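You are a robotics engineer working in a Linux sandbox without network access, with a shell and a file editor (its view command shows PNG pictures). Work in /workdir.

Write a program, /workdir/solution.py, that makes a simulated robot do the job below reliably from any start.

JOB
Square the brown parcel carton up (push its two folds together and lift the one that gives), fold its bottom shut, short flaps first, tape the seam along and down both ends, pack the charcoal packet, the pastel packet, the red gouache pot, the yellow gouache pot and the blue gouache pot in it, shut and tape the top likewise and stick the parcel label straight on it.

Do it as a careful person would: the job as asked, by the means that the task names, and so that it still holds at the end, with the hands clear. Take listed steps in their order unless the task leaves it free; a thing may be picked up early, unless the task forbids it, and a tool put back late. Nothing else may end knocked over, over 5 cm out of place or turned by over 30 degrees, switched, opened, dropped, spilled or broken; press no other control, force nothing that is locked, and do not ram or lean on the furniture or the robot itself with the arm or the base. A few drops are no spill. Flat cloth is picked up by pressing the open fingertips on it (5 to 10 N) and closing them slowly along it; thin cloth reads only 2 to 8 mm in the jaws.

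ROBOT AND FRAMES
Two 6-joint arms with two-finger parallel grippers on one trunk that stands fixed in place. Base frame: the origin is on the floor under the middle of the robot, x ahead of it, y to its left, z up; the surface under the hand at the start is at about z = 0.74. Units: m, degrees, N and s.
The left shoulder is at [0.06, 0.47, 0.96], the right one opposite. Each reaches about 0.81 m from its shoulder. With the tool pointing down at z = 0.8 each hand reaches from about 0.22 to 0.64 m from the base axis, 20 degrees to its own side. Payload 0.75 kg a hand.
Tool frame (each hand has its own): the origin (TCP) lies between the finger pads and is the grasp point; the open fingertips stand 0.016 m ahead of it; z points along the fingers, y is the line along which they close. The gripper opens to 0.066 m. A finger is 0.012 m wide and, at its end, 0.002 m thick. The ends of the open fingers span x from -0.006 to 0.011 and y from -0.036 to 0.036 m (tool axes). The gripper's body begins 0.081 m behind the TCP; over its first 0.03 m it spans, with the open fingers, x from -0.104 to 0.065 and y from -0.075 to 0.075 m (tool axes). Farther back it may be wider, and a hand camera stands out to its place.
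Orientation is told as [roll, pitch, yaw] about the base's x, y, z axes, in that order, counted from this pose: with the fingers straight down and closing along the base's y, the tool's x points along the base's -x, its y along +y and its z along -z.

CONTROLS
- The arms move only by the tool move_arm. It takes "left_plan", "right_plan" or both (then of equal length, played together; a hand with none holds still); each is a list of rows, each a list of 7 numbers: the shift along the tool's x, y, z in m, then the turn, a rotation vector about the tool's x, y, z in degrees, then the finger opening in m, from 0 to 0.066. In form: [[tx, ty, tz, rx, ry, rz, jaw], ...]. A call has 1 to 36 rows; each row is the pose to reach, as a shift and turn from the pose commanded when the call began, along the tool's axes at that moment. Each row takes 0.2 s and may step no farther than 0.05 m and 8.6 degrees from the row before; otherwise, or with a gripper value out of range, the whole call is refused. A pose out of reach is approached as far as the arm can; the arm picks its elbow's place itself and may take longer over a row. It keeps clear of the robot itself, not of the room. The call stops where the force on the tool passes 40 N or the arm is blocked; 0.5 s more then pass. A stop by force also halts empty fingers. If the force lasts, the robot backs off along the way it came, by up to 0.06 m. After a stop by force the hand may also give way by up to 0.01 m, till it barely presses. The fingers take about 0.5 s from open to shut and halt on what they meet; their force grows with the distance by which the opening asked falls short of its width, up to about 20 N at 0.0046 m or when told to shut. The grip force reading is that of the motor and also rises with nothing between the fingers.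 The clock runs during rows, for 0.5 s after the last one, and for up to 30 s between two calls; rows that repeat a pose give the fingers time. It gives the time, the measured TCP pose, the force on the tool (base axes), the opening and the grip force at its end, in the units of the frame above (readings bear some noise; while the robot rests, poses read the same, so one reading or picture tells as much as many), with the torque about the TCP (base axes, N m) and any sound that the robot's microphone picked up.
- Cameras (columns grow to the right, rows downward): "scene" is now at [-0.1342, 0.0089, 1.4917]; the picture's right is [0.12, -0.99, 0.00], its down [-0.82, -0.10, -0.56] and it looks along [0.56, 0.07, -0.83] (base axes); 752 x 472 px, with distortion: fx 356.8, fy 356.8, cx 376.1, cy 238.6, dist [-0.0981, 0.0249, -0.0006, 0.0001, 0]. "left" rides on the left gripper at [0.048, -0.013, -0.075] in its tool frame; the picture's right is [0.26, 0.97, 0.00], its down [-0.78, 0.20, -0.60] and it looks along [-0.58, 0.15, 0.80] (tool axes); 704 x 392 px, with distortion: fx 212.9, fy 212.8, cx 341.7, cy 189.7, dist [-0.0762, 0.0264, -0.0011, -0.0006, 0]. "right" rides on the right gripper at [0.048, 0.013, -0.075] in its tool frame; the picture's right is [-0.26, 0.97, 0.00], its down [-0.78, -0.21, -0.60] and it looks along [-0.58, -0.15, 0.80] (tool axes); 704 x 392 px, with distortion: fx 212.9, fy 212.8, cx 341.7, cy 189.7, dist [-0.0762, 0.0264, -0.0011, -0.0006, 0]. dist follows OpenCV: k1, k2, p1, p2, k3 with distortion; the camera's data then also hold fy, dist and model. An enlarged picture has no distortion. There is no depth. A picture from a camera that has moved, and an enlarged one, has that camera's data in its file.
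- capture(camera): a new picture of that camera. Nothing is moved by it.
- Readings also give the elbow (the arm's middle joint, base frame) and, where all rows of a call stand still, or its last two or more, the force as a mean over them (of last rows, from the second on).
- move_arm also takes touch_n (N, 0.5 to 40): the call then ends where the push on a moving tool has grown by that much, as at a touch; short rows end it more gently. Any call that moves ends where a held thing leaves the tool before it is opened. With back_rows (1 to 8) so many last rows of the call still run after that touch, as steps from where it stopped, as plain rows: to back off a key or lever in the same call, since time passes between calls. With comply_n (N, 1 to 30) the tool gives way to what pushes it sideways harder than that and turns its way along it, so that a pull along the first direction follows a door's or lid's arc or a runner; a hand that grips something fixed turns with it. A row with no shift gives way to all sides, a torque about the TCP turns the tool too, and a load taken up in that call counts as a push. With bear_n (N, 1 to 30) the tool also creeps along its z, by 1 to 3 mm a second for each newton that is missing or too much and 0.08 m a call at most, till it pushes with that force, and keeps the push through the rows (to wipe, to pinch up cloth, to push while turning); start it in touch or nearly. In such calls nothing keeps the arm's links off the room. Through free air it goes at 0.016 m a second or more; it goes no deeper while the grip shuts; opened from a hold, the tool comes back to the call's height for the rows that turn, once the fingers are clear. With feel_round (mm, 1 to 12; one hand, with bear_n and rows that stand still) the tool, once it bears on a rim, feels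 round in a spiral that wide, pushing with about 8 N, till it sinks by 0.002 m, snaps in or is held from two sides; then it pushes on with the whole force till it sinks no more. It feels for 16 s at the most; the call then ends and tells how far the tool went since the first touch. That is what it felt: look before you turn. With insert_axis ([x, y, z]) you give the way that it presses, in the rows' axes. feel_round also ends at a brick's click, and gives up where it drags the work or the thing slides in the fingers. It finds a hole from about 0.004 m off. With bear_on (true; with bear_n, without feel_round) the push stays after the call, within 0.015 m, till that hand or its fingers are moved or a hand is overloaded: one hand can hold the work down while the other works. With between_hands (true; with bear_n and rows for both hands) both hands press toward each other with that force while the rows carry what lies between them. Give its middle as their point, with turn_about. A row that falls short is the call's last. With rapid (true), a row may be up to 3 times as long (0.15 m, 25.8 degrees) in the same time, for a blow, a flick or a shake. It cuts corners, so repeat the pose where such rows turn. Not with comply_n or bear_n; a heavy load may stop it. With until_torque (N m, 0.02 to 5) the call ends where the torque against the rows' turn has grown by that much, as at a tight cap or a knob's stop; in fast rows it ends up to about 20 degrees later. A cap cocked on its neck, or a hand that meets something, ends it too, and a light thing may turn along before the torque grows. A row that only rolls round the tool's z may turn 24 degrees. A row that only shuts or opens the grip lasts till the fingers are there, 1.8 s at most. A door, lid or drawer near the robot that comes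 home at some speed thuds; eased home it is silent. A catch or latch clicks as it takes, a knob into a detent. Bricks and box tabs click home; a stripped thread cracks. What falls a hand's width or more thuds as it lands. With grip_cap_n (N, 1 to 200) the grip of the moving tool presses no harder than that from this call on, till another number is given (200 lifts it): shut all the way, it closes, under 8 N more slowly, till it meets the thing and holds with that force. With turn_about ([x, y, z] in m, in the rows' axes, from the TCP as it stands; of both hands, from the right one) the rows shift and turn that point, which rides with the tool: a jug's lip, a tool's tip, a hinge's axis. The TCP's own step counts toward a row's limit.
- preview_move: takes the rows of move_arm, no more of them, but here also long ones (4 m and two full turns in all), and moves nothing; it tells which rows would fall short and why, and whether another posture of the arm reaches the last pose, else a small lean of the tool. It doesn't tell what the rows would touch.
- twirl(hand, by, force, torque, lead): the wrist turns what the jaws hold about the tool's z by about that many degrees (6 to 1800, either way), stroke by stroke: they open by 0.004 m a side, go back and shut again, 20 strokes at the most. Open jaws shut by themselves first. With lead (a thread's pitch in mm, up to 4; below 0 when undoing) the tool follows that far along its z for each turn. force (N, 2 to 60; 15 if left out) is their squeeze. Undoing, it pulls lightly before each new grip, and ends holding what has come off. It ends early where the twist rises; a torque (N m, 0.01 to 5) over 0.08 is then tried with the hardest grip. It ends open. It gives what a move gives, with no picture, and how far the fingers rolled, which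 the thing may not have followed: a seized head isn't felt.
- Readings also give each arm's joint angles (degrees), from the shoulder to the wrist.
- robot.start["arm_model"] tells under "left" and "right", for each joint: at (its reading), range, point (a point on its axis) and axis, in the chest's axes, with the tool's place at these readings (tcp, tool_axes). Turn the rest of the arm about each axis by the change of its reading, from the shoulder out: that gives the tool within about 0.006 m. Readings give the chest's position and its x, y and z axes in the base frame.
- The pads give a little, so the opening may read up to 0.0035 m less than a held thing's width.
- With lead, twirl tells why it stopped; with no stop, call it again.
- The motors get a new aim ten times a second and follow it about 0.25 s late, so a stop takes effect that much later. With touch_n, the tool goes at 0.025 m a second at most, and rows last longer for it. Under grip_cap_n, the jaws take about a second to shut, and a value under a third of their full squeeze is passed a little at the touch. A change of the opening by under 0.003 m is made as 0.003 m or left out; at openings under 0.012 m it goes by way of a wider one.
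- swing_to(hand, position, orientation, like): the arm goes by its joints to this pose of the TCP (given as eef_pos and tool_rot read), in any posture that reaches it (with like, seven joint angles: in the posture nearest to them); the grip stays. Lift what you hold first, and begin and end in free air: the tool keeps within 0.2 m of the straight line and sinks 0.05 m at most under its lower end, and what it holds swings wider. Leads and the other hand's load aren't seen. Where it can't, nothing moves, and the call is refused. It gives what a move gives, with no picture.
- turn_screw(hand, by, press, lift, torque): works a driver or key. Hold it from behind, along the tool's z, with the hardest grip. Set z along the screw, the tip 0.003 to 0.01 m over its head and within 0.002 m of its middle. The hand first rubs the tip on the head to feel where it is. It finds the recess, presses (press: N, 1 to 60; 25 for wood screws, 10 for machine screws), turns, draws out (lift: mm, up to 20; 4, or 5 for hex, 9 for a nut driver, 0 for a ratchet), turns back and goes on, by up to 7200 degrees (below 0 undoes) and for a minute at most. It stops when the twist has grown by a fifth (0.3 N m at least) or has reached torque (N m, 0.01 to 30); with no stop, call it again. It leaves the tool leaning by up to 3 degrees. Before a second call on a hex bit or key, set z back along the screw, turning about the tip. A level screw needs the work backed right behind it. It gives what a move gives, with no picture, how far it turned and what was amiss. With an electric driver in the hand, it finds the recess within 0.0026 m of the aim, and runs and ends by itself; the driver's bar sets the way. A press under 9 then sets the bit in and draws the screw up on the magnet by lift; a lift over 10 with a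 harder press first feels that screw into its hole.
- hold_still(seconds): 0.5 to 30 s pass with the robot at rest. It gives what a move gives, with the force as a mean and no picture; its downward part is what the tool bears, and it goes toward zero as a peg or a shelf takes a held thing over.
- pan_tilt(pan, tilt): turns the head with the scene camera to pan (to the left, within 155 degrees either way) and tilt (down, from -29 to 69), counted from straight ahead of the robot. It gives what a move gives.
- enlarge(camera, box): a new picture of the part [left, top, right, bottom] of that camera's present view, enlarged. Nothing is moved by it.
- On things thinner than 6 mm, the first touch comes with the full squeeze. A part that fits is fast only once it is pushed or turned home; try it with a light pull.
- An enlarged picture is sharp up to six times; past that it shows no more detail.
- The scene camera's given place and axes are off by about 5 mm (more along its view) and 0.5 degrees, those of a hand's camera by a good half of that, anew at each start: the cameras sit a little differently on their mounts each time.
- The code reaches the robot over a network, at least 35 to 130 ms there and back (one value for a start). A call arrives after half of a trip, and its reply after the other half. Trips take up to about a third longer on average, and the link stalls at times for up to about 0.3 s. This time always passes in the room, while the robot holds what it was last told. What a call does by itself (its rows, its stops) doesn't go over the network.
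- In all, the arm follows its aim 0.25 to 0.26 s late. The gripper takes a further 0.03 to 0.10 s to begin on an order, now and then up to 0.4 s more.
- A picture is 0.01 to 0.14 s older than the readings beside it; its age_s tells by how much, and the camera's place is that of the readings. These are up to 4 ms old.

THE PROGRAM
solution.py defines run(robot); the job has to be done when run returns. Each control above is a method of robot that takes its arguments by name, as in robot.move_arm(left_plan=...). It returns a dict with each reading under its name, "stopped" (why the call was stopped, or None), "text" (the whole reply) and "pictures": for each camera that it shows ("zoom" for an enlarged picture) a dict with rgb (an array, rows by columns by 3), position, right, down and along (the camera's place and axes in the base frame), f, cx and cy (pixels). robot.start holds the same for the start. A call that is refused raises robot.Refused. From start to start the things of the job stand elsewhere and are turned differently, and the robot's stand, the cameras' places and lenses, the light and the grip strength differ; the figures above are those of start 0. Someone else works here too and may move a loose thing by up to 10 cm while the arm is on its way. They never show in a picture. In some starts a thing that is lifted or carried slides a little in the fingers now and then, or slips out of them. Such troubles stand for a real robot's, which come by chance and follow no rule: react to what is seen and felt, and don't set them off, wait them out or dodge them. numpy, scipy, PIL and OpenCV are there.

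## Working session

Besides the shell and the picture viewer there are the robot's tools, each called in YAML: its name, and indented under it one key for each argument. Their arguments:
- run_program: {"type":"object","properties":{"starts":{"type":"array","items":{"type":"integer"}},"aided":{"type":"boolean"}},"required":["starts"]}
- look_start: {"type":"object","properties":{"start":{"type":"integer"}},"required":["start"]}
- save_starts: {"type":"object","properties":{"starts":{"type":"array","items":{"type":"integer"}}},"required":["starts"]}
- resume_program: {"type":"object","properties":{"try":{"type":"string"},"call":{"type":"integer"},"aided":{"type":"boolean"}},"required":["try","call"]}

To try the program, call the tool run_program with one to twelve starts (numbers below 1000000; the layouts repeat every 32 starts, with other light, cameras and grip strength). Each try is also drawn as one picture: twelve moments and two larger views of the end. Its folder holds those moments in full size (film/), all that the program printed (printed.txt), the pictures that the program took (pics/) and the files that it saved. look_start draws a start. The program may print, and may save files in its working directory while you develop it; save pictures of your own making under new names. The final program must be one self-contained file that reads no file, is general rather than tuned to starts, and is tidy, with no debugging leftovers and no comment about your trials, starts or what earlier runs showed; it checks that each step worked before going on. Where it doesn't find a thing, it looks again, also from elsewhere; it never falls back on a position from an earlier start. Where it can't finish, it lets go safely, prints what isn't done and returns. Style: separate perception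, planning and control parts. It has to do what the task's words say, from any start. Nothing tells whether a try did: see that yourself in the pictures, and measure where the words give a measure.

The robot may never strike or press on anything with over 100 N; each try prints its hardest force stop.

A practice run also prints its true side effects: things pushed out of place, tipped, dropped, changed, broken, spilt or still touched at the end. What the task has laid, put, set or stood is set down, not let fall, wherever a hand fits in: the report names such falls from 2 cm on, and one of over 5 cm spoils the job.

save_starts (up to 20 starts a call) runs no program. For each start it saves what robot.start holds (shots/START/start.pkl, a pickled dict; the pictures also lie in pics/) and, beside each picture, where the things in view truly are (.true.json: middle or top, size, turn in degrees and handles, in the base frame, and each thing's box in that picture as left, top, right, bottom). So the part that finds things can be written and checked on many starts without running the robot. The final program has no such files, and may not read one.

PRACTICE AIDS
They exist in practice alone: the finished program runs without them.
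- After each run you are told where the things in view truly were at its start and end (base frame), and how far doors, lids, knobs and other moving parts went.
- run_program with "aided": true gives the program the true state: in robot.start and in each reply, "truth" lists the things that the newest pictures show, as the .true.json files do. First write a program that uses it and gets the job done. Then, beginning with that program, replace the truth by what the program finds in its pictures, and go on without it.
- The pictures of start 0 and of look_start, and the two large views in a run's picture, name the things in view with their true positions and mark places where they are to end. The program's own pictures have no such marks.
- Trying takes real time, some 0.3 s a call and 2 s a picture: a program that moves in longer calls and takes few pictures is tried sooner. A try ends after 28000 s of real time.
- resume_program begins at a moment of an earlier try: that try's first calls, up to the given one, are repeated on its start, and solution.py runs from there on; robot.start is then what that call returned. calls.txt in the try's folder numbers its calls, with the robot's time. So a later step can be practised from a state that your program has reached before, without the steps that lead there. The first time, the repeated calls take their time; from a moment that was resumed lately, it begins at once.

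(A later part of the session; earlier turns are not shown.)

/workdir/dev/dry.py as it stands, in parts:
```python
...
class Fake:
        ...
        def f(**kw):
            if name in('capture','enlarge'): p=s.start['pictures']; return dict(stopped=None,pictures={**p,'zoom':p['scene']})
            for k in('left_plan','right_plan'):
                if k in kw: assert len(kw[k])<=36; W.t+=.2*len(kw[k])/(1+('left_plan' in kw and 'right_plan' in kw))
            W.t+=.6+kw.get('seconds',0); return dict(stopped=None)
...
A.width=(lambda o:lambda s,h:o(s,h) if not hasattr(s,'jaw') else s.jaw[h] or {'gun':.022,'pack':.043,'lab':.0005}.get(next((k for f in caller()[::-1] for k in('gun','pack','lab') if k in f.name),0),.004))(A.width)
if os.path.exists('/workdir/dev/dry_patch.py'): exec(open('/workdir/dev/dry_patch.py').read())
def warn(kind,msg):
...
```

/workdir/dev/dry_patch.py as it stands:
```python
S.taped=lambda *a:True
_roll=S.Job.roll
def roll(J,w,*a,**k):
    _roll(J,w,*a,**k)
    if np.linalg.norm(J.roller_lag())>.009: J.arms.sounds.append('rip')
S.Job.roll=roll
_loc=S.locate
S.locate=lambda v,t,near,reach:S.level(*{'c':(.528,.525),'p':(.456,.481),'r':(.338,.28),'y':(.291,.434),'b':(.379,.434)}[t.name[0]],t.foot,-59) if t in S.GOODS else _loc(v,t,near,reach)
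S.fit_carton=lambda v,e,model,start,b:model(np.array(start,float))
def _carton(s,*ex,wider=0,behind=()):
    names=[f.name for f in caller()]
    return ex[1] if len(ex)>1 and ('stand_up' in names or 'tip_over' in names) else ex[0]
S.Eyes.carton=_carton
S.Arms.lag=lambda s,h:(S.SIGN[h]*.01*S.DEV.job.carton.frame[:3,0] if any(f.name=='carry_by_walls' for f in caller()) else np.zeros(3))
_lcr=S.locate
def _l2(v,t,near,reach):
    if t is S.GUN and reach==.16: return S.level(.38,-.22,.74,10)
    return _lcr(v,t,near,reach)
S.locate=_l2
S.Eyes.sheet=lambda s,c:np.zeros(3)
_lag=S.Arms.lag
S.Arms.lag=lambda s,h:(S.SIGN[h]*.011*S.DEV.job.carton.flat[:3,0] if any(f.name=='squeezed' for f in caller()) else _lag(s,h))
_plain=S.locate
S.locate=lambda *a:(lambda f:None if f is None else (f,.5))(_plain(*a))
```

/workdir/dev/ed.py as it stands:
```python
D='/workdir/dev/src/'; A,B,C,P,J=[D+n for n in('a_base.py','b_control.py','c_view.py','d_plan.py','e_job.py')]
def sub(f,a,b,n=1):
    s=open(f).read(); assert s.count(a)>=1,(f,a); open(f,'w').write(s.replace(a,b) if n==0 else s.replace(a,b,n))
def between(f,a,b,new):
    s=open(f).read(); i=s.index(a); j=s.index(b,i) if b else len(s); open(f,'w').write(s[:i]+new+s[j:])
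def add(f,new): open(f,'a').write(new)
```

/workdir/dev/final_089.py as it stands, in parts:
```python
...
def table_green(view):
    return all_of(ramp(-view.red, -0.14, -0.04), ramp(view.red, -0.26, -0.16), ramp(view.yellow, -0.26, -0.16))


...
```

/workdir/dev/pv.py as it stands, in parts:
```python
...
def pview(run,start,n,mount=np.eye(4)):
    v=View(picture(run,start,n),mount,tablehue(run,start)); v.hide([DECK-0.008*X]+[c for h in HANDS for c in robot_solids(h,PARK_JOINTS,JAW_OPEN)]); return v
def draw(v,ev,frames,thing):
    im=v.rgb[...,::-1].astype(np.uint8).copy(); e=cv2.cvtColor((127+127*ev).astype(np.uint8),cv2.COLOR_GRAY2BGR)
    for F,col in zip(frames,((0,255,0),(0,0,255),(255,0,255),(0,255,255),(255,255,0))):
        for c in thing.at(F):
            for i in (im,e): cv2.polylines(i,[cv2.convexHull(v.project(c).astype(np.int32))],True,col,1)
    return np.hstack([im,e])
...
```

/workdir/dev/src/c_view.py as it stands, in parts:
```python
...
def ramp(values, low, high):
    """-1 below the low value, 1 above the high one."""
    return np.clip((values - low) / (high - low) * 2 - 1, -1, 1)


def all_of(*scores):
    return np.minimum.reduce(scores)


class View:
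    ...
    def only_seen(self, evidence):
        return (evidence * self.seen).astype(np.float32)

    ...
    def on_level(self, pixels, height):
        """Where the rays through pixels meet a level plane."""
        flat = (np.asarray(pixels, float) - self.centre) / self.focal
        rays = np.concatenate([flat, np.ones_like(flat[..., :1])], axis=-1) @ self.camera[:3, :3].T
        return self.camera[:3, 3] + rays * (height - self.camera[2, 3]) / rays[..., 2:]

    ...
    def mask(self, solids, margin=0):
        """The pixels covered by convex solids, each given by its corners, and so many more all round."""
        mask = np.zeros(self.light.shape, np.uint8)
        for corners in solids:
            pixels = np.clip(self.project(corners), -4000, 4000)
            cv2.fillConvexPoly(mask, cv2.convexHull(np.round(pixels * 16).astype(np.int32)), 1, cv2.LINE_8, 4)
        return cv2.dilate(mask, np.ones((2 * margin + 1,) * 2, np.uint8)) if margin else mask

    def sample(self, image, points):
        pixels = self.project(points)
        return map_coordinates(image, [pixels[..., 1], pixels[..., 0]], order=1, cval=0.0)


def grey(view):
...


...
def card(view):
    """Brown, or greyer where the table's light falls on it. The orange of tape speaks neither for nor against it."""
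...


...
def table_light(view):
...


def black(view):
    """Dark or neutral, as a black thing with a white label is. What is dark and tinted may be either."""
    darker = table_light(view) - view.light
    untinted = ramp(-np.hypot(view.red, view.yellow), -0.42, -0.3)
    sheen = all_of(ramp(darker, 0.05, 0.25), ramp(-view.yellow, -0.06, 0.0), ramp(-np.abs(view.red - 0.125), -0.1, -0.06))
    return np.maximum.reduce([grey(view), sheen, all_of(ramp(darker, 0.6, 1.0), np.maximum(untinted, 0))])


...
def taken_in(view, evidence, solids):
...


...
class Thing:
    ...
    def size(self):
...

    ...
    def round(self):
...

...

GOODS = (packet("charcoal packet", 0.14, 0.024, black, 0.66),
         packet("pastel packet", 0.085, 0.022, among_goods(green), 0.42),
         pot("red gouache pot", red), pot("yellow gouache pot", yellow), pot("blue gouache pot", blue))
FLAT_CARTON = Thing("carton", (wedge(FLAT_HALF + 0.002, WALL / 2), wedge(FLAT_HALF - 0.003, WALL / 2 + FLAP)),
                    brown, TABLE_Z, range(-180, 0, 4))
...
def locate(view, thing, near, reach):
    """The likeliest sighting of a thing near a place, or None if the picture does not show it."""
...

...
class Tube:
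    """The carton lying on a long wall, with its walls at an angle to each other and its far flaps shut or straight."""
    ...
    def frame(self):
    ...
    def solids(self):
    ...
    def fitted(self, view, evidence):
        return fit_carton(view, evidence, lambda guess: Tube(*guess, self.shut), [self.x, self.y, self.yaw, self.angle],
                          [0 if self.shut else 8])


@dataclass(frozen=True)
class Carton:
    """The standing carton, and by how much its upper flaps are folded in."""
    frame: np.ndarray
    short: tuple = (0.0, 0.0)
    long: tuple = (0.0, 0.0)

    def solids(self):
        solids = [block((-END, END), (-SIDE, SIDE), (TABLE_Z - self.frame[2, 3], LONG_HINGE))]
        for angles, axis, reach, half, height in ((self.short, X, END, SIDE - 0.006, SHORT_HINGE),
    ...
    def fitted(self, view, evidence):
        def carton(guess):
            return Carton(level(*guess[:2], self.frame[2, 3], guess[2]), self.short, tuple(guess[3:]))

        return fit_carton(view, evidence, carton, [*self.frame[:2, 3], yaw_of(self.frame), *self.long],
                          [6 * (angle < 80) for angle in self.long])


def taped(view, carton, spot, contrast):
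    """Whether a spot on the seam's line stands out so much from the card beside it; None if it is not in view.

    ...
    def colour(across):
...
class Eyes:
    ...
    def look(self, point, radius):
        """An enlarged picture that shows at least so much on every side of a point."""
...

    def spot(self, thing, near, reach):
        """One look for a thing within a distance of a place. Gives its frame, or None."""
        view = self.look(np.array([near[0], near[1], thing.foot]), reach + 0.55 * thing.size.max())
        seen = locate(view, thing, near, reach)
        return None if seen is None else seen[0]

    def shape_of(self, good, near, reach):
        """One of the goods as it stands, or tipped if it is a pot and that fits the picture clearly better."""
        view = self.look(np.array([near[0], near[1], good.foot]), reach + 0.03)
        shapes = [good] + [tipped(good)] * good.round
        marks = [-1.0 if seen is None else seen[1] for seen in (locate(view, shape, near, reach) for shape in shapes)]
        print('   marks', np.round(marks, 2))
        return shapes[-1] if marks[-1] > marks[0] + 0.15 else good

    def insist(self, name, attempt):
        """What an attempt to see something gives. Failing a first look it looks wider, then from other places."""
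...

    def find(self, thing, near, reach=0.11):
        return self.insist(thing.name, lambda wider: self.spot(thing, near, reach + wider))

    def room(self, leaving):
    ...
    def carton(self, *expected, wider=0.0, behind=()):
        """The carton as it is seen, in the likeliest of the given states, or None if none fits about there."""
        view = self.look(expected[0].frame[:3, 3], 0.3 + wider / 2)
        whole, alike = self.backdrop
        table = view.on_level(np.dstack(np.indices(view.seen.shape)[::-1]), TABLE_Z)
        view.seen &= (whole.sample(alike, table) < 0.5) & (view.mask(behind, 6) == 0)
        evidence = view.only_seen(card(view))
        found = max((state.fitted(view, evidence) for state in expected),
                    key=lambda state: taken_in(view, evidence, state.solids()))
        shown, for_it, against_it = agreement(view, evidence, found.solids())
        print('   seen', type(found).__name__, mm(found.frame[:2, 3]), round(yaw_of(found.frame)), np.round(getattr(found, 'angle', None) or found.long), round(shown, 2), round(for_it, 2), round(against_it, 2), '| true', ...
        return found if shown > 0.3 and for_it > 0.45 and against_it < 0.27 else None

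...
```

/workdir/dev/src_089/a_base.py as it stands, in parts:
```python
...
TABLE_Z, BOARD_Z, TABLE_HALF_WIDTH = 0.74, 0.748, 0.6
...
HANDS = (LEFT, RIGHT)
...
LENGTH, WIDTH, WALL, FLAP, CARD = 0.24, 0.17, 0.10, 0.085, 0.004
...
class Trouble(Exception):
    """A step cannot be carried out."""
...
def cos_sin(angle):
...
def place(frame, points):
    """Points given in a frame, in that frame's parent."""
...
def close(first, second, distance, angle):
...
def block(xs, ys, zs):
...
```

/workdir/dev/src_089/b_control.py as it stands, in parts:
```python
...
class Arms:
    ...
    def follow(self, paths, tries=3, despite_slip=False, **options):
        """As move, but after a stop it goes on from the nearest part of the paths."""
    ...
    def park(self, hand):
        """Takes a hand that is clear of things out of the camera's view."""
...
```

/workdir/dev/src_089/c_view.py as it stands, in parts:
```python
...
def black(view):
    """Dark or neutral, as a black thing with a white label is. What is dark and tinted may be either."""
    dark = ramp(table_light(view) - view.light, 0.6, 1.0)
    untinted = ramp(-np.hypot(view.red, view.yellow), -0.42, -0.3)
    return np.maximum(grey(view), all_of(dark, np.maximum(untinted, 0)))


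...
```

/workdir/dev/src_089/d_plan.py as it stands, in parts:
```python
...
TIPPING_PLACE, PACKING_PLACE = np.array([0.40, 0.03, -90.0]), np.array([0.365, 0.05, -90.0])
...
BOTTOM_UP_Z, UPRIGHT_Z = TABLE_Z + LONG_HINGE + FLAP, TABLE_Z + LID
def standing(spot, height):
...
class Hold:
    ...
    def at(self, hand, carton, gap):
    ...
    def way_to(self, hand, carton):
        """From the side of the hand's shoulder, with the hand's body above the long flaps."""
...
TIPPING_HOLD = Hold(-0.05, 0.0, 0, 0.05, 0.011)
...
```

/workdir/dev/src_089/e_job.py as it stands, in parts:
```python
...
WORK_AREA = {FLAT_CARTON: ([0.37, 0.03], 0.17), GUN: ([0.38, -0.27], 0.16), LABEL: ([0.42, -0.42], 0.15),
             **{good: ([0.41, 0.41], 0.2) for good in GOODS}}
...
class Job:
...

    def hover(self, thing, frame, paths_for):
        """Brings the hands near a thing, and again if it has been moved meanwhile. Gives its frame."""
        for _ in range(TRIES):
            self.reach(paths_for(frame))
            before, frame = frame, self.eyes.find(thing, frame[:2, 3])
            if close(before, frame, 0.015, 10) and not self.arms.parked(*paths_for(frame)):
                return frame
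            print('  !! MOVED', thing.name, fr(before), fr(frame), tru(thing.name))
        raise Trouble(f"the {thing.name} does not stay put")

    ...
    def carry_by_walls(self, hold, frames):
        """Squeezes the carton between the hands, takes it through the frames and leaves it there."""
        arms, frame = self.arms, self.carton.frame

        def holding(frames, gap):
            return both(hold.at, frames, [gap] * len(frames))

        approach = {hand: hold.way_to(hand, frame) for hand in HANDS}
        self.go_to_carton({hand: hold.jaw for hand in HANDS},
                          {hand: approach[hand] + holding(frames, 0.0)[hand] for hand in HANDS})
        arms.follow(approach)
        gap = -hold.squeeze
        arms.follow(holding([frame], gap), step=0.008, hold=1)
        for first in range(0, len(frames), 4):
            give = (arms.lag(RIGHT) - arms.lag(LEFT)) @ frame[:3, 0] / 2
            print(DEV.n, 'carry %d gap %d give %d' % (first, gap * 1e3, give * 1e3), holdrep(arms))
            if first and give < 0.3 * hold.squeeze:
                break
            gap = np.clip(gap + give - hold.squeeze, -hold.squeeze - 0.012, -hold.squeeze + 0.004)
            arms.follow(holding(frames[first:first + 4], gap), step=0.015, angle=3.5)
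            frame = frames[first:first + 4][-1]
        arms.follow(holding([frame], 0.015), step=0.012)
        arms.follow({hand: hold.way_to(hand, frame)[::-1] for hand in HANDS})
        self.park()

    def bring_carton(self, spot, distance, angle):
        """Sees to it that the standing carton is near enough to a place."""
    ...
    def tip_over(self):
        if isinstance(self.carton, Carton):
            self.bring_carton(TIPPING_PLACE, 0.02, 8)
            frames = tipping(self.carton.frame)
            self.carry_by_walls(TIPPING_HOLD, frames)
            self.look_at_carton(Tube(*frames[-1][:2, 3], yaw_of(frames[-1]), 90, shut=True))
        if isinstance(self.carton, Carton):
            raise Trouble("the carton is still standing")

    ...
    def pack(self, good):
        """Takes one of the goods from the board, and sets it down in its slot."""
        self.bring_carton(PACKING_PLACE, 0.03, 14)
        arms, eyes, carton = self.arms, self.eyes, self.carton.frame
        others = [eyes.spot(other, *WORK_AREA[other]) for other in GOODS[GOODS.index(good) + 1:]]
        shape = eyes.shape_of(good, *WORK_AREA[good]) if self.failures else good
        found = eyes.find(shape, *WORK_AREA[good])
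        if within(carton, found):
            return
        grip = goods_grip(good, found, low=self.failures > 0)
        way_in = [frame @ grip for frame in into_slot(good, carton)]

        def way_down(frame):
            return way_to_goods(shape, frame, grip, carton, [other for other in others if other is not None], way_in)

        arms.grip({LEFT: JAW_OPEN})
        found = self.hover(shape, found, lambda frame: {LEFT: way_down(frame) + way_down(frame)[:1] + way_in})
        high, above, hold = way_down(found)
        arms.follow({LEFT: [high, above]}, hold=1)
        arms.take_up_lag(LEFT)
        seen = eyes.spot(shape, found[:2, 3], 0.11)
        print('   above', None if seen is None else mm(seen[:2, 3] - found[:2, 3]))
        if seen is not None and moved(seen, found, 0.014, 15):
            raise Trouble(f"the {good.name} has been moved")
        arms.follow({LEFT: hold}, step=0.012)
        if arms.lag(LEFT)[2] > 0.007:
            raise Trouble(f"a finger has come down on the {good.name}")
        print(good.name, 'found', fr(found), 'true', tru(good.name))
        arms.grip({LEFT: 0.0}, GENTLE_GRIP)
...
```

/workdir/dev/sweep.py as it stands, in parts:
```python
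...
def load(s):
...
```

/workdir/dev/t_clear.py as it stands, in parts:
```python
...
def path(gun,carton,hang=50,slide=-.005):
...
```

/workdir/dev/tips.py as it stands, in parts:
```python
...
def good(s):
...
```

```bash
cd /workdir/dev; grep -n "def tipping" -A12 src/d_plan.py; python3 - <<'E'
import sys; sys.path.insert(0,'/workdir/dev')
from ed import *
sub(C,'black, 0.66)','black, 0.6)')
sub(C,'''    def spot(self, thing, near, reach):
        """One look for a thing within a distance of a place. Gives its frame, or None."""
        view = self.look(np.array([near[0], near[1], thing.foot]), reach + 0.55 * thing.size.max())
''','''    def spot(self, thing, near, reach, behind=()):
        """One look for a thing within a distance of a place, and not behind the given solids. Gives its frame, or None."""
        view = self.look(np.array([near[0], near[1], thing.foot]), reach + 0.55 * thing.size.max())
        view.seen &= view.mask(behind, 6) == 0
''')
sub(C,'''    def shape_of(self, good, near, reach):
        """One of the goods as it stands, or tipped if it is a pot and that fits the picture clearly better."""
        view = self.look(np.array([near[0], near[1], good.foot]), reach + 0.03)
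''','''    def shape_of(self, good, near, reach, behind):
        """One of the goods as it stands, or tipped if it is a pot and that fits the picture clearly better."""
        view = self.look(np.array([near[0], near[1], good.foot]), reach + 0.03)
        view.seen &= view.mask(behind, 6) == 0
''')
sub(C,'''    def find(self, thing, near, reach=0.11):
        return self.insist(thing.name, lambda wider: self.spot(thing, near, reach + wider))
''','''    def find(self, thing, near, reach=0.11, behind=()):
        """The frame of a thing. The first two looks pass over the given solids."""
        return self.insist(thing.name, lambda wider: self.spot(thing, near, reach + wider, behind if wider < 0.15 else ()))
''')
sub(C,'''                          [0 if self.shut else 8])
''','''                          [0 if self.shut else 8])

    def merit(self, view, evidence):
        """With its far flaps shut it has the outline of the standing carton, and is told by its dark mouth."""
        def light(heights, depths):
            spots = block(np.linspace(-0.07, 0.07, 15), WIDTH / 2 - heights, WALL / 2 + FLAP - depths)
            return np.median(view.sample(view.light, place(self.frame, spots)))

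        edge, inside = np.zeros(1), np.linspace(0.012, 0.045, 4)
        dark_mouth = ramp(light(edge, inside) - light(inside, edge), 0.4, 1.1)
        return taken_in(view, evidence, self.solids()) * (1 + 0.05 * self.shut * dark_mouth)
''')
sub(C,'''                          [6 * (angle < 80) for angle in self.long])
''','''                          [6 * (angle < 80) for angle in self.long])

    def merit(self, view, evidence):
        return taken_in(view, evidence, self.solids())
''')
sub(C,'''        found = max((state.fitted(view, evidence) for state in expected),
                    key=lambda state: taken_in(view, evidence, state.solids()))
''','''        found = max((state.fitted(view, evidence) for state in expected), key=lambda state: state.merit(view, evidence))
''')
sub(J,'''    def hover(self, thing, frame, paths_for):''','''    def hover(self, thing, frame, paths_for, behind=()):''')
sub(J,'''self.eyes.find(thing, frame[:2, 3])
            if close(before''','''self.eyes.find(thing, frame[:2, 3], behind=behind)
            if close(before''')
sub(J,'''        arms, eyes, carton = self.arms, self.eyes, self.carton.frame
        others = [eyes.spot(other, *WORK_AREA[other]) for other in GOODS[GOODS.index(good) + 1:]]
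        shape = eyes.shape_of(good, *WORK_AREA[good]) if self.failures else good
        found = eyes.find(shape, *WORK_AREA[good])
''','''        arms, eyes, carton, walls = self.arms, self.eyes, self.carton.frame, self.carton.solids()
        others = [eyes.spot(other, *WORK_AREA[other], walls) for other in GOODS[GOODS.index(good) + 1:]]
        shape = eyes.shape_of(good, *WORK_AREA[good], walls) if self.failures else good
        found = eyes.find(shape, *WORK_AREA[good], walls)
''')
sub(J,'''way_down(frame)[:1] + way_in})''','''way_down(frame)[:1] + way_in}, walls)''')
sub(J,'''seen = eyes.spot(shape, found[:2, 3], 0.11)''','''seen = eyes.spot(shape, found[:2, 3], 0.11, walls)''')
E
cat > /tmp/e.py <<'E'
import sys; sys.path.insert(0,'/workdir/dev')
from mouth import *
w=pview(89,114,70); flat=locate(pview(89,114,69),FLAT_CARTON,*WORK_AREA[FLAT_CARTON])[0]
alike=cv2.dilate((card(w)>-0.5).astype(np.uint8),np.ones((3,3),np.uint8)); alike=(alike>w.mask(FLAT_CARTON.at(flat),6)).astype(np.float32)
def fit(n,states):
    v=pview(89,114,n); table=v.on_level(np.dstack(np.indices(v.seen.shape)[::-1]),TABLE_Z); v.seen&=w.sample(alike,table)<.5
    ev=v.only_seen(card(v)); F=[s.fitted(v,ev) for s in states]; print(n,[(type(f).__name__,round(f.merit(v,ev))) for f in F]); return F[0]
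goal=standing(PACKING_PLACE,UPRIGHT_Z)
for n in(341,342,359,374,388,402): fit(n,(Carton(goal),Tube(.48,.04,-90,90,True)))
c=fit(461,(Carton(goal,long=(-20,-20)),)); ims=[]
for n,k in((450,0),(453,0),(467,0),(573,3)):
    v=pview(89,114,n); v.seen&=v.mask(c.solids(),6)==0; t=GOODS[k]; r=locate(v,t,*WORK_AREA[t]); print(n,t.name,r and r[0][:2,3])
    ims.append(cv2.resize(draw(v,v.only_seen(t.colour(v)),[r[0]] if r else [],t),None,fx=.6,fy=.6))
cv2.imwrite('a.png',np.vstack([np.hstack(ims[:2]),np.hstack(ims[2:])]))
E
OMP_NUM_THREADS=1 python3 /tmp/e.py; grep -n "spot\|find\|shape_of" dry.py dry_patch.py | head -20
```

```text
233:def tipping(carton):
234-    """Frames in which the carton is rolled onto its far wall, close above the table."""
235-    frames = []
236-    for angle in range(0, 91, 10):
237-        cos, sin = cos_sin(angle)
238-        middle = [np.interp(angle, [0, 90], [TIPPING_PLACE[0], 0.48]), TIPPING_PLACE[1], TABLE_Z + 0.02]
239-        frames.append(pose(middle + ((LONG_HINGE + FLAP) * cos + SIDE * sin) * Z, turn(Z, -90) @ turn(X, -angle)))
240-    return [raised(carton, 0.02)] + frames + [raised(frames[-1], -0.02)]
241-
242-
243-# Folding ------------------------------------------------------------------------------
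244-
245-PUSHING_JAW, HOLDING_JAW = 0.04, 0.052
341 [('Carton', 15276), ('Tube', 16262)]
342 [('Carton', 19066), ('Tube', 20353)]
359 [('Carton', 35287), ('Tube', 33640)]
374 [('Carton', 28997), ('Tube', 27665)]
388 [('Carton', 30045), ('Tube', 28709)]
402 [('Carton', 30898), ('Tube', 29430)]
461 [('Carton', 30949)]
450 charcoal packet [0.236 0.372]
453 charcoal packet [0.236 0.372]
467 charcoal packet [0.236 0.372]
573 yellow gouache pot [0.48 0.29]
```

View /workdir/dev/a.png

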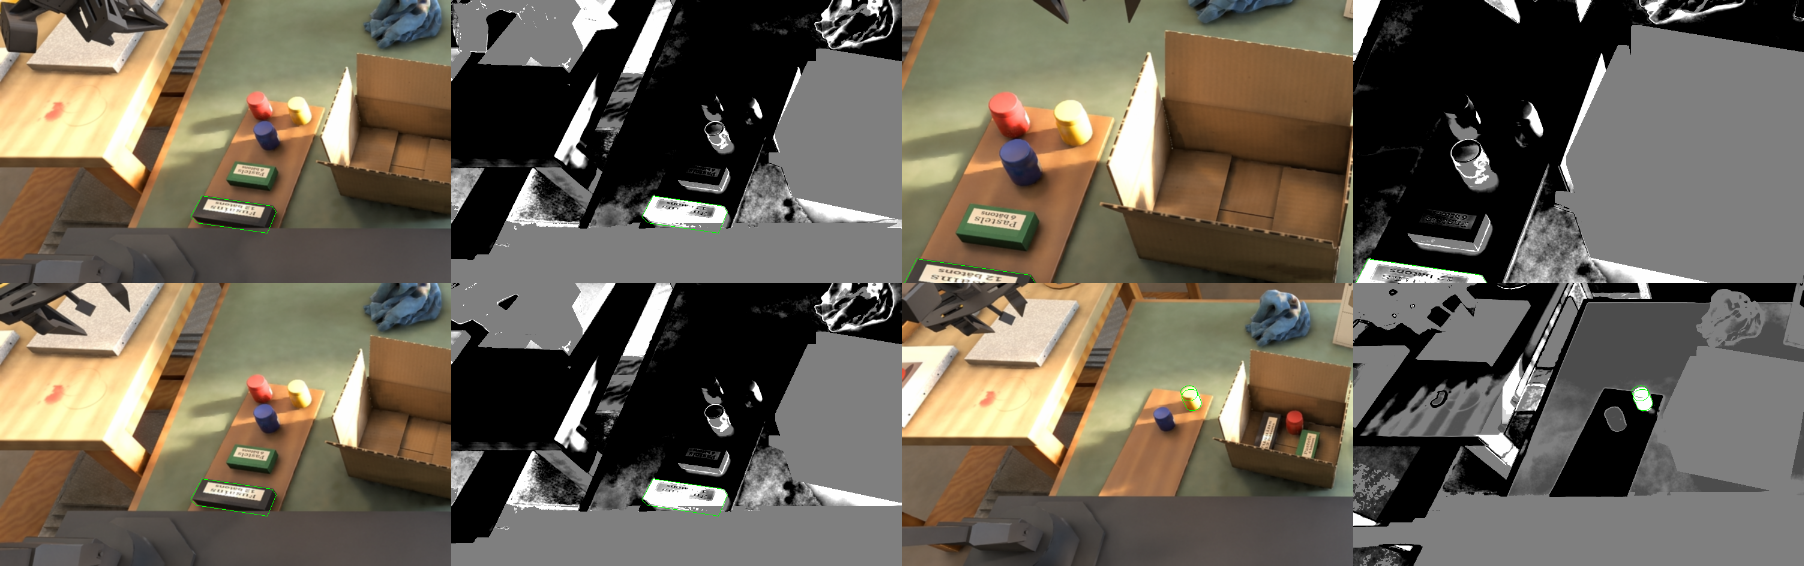

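```bash
cd /workdir/dev; python3 - <<'E'
import sys; sys.path.insert(0,'/workdir/dev')
from ed import *
sub(C,'''    darker = table_light(view) - view.light
    untinted = ramp(-np.hypot(view.red, view.yellow), -0.42, -0.3)
    sheen = all_of(ramp(darker, 0.05, 0.25), ramp(-view.yellow, -0.06, 0.0), ramp(-np.abs(view.red - 0.125), -0.1, -0.06))
    return np.maximum.reduce([grey(view), sheen, all_of(ramp(darker, 0.6, 1.0), np.maximum(untinted, 0))])
''','''    dark = ramp(table_light(view) - view.light, 0.6, 1.0)
    untinted = ramp(-np.hypot(view.red, view.yellow), -0.42, -0.3)
    return np.maximum(grey(view), all_of(dark, np.maximum(untinted, 0)))
''')
sub(J,'''        """Squeezes the carton between the hands, takes it through the frames and leaves it there."""''','''        """Squeezes the carton between the hands and takes it through the frames. Gives the last that it was held in."""''')
sub(J,'''        arms.follow({hand: hold.way_to(hand, frame)[::-1] for hand in HANDS})
        self.park()
''','''        arms.follow({hand: hold.way_to(hand, frame)[::-1] for hand in HANDS})
        self.park()
        return frame
''')
sub(J,'''            self.carry_by_walls(TIPPING_HOLD, frames)
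''','''            if self.carry_by_walls(TIPPING_HOLD, frames)[2, 2] > cos_sin(25)[0]:
                raise Trouble("the hands have no hold on the carton")
''')
E
diff -r src_089 src | grep -c '^[<>]'; cat chain.sh; cat out.sh; cd /workdir; dev/chain.sh; cd dev; LAB='.38 -.44' LY=-7 timeout 500 python3 dry.py '!|TROUBLE|Error|ERROR' | grep -v 'SNAG\|q3min 49\|apart\|body z\|glides' | tail -12
```

```text
59
#!/bin/bash
# chain.sh FROM TO : builds the dev program that runs steps FROM..TO
cd /workdir; (echo "FROM=${1:-None}; TO=${2:-None}"; cat dev/exp_chain.py) > dev/exp.py; python3 dev/build.py dev
#!/bin/bash
# out.sh [regex]: out.txt of every start of the newest run
cd /workdir; N=${N:-$(ls runs | grep -E '^[0-9]' | sort -n | tail -1 | cut -c1-3)}
for d in runs/${N}_*; do echo "#### $d"; grep -E "${1:-.}" $d/out.txt | cut -c1-${W:-170} | tail -${T:-60}; done
   ! right over deck z 0.840 in put_gun_down:2445 arms.follow({RIGHT: lowering}, step=0.012)
   ! right over deck z 0.840 in grip:480 self.move({}, jaws=jaws, hold=3 if force is None else 7, **o
   ! right over deck z 0.840 in let_go_of_gun:1980 self.arms.follow({RIGHT: raised(self.arms.wanted(RIGHT), np.
 t 1169
```

```bash
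cd /workdir/dev; cat > /tmp/f.py <<'E'
import sys; sys.path.insert(0,'/workdir/dev')
from sweep import *
def one(s):
    v,T=load(s); P=block(np.linspace(.22,.62,40),np.linspace(-.5,.5,100),(TABLE_Z,)); g=v.sample(table_green(v),P)>.5; l=v.sample(v.light,P)[g]
    clip=(v.sample(v.rgb[...,0],P)>248).mean()
    return s,round(float(np.percentile(l,95)-np.percentile(l,25)),2),round(float(clip),2)
if __name__=='__main__':
    R=[one(s) for s in range(200,280)]
    print(sorted(R,key=lambda r:-r[1])[:10]); print(sorted(R,key=lambda r:-r[2])[:10])
E
OMP_NUM_THREADS=1 python3 /tmp/f.py
```

```text
[(213, 0.71, 0.01), (259, 0.61, 0.0), (231, 0.6, 0.0), (277, 0.6, 0.02), (235, 0.56, 0.01), (266, 0.56, 0.0), (246, 0.54, 0.0), (225, 0.52, 0.01), (278, 0.51, 0.01), (215, 0.5, 0.0)]
[(205, 0.3, 0.17), (264, 0.32, 0.09), (232, 0.5, 0.02), (242, 0.32, 0.02), (260, 0.25, 0.02), (276, 0.34, 0.02), (277, 0.6, 0.02), (203, 0.38, 0.01), (204, 0.45, 0.01), (213, 0.71, 0.01)]
```

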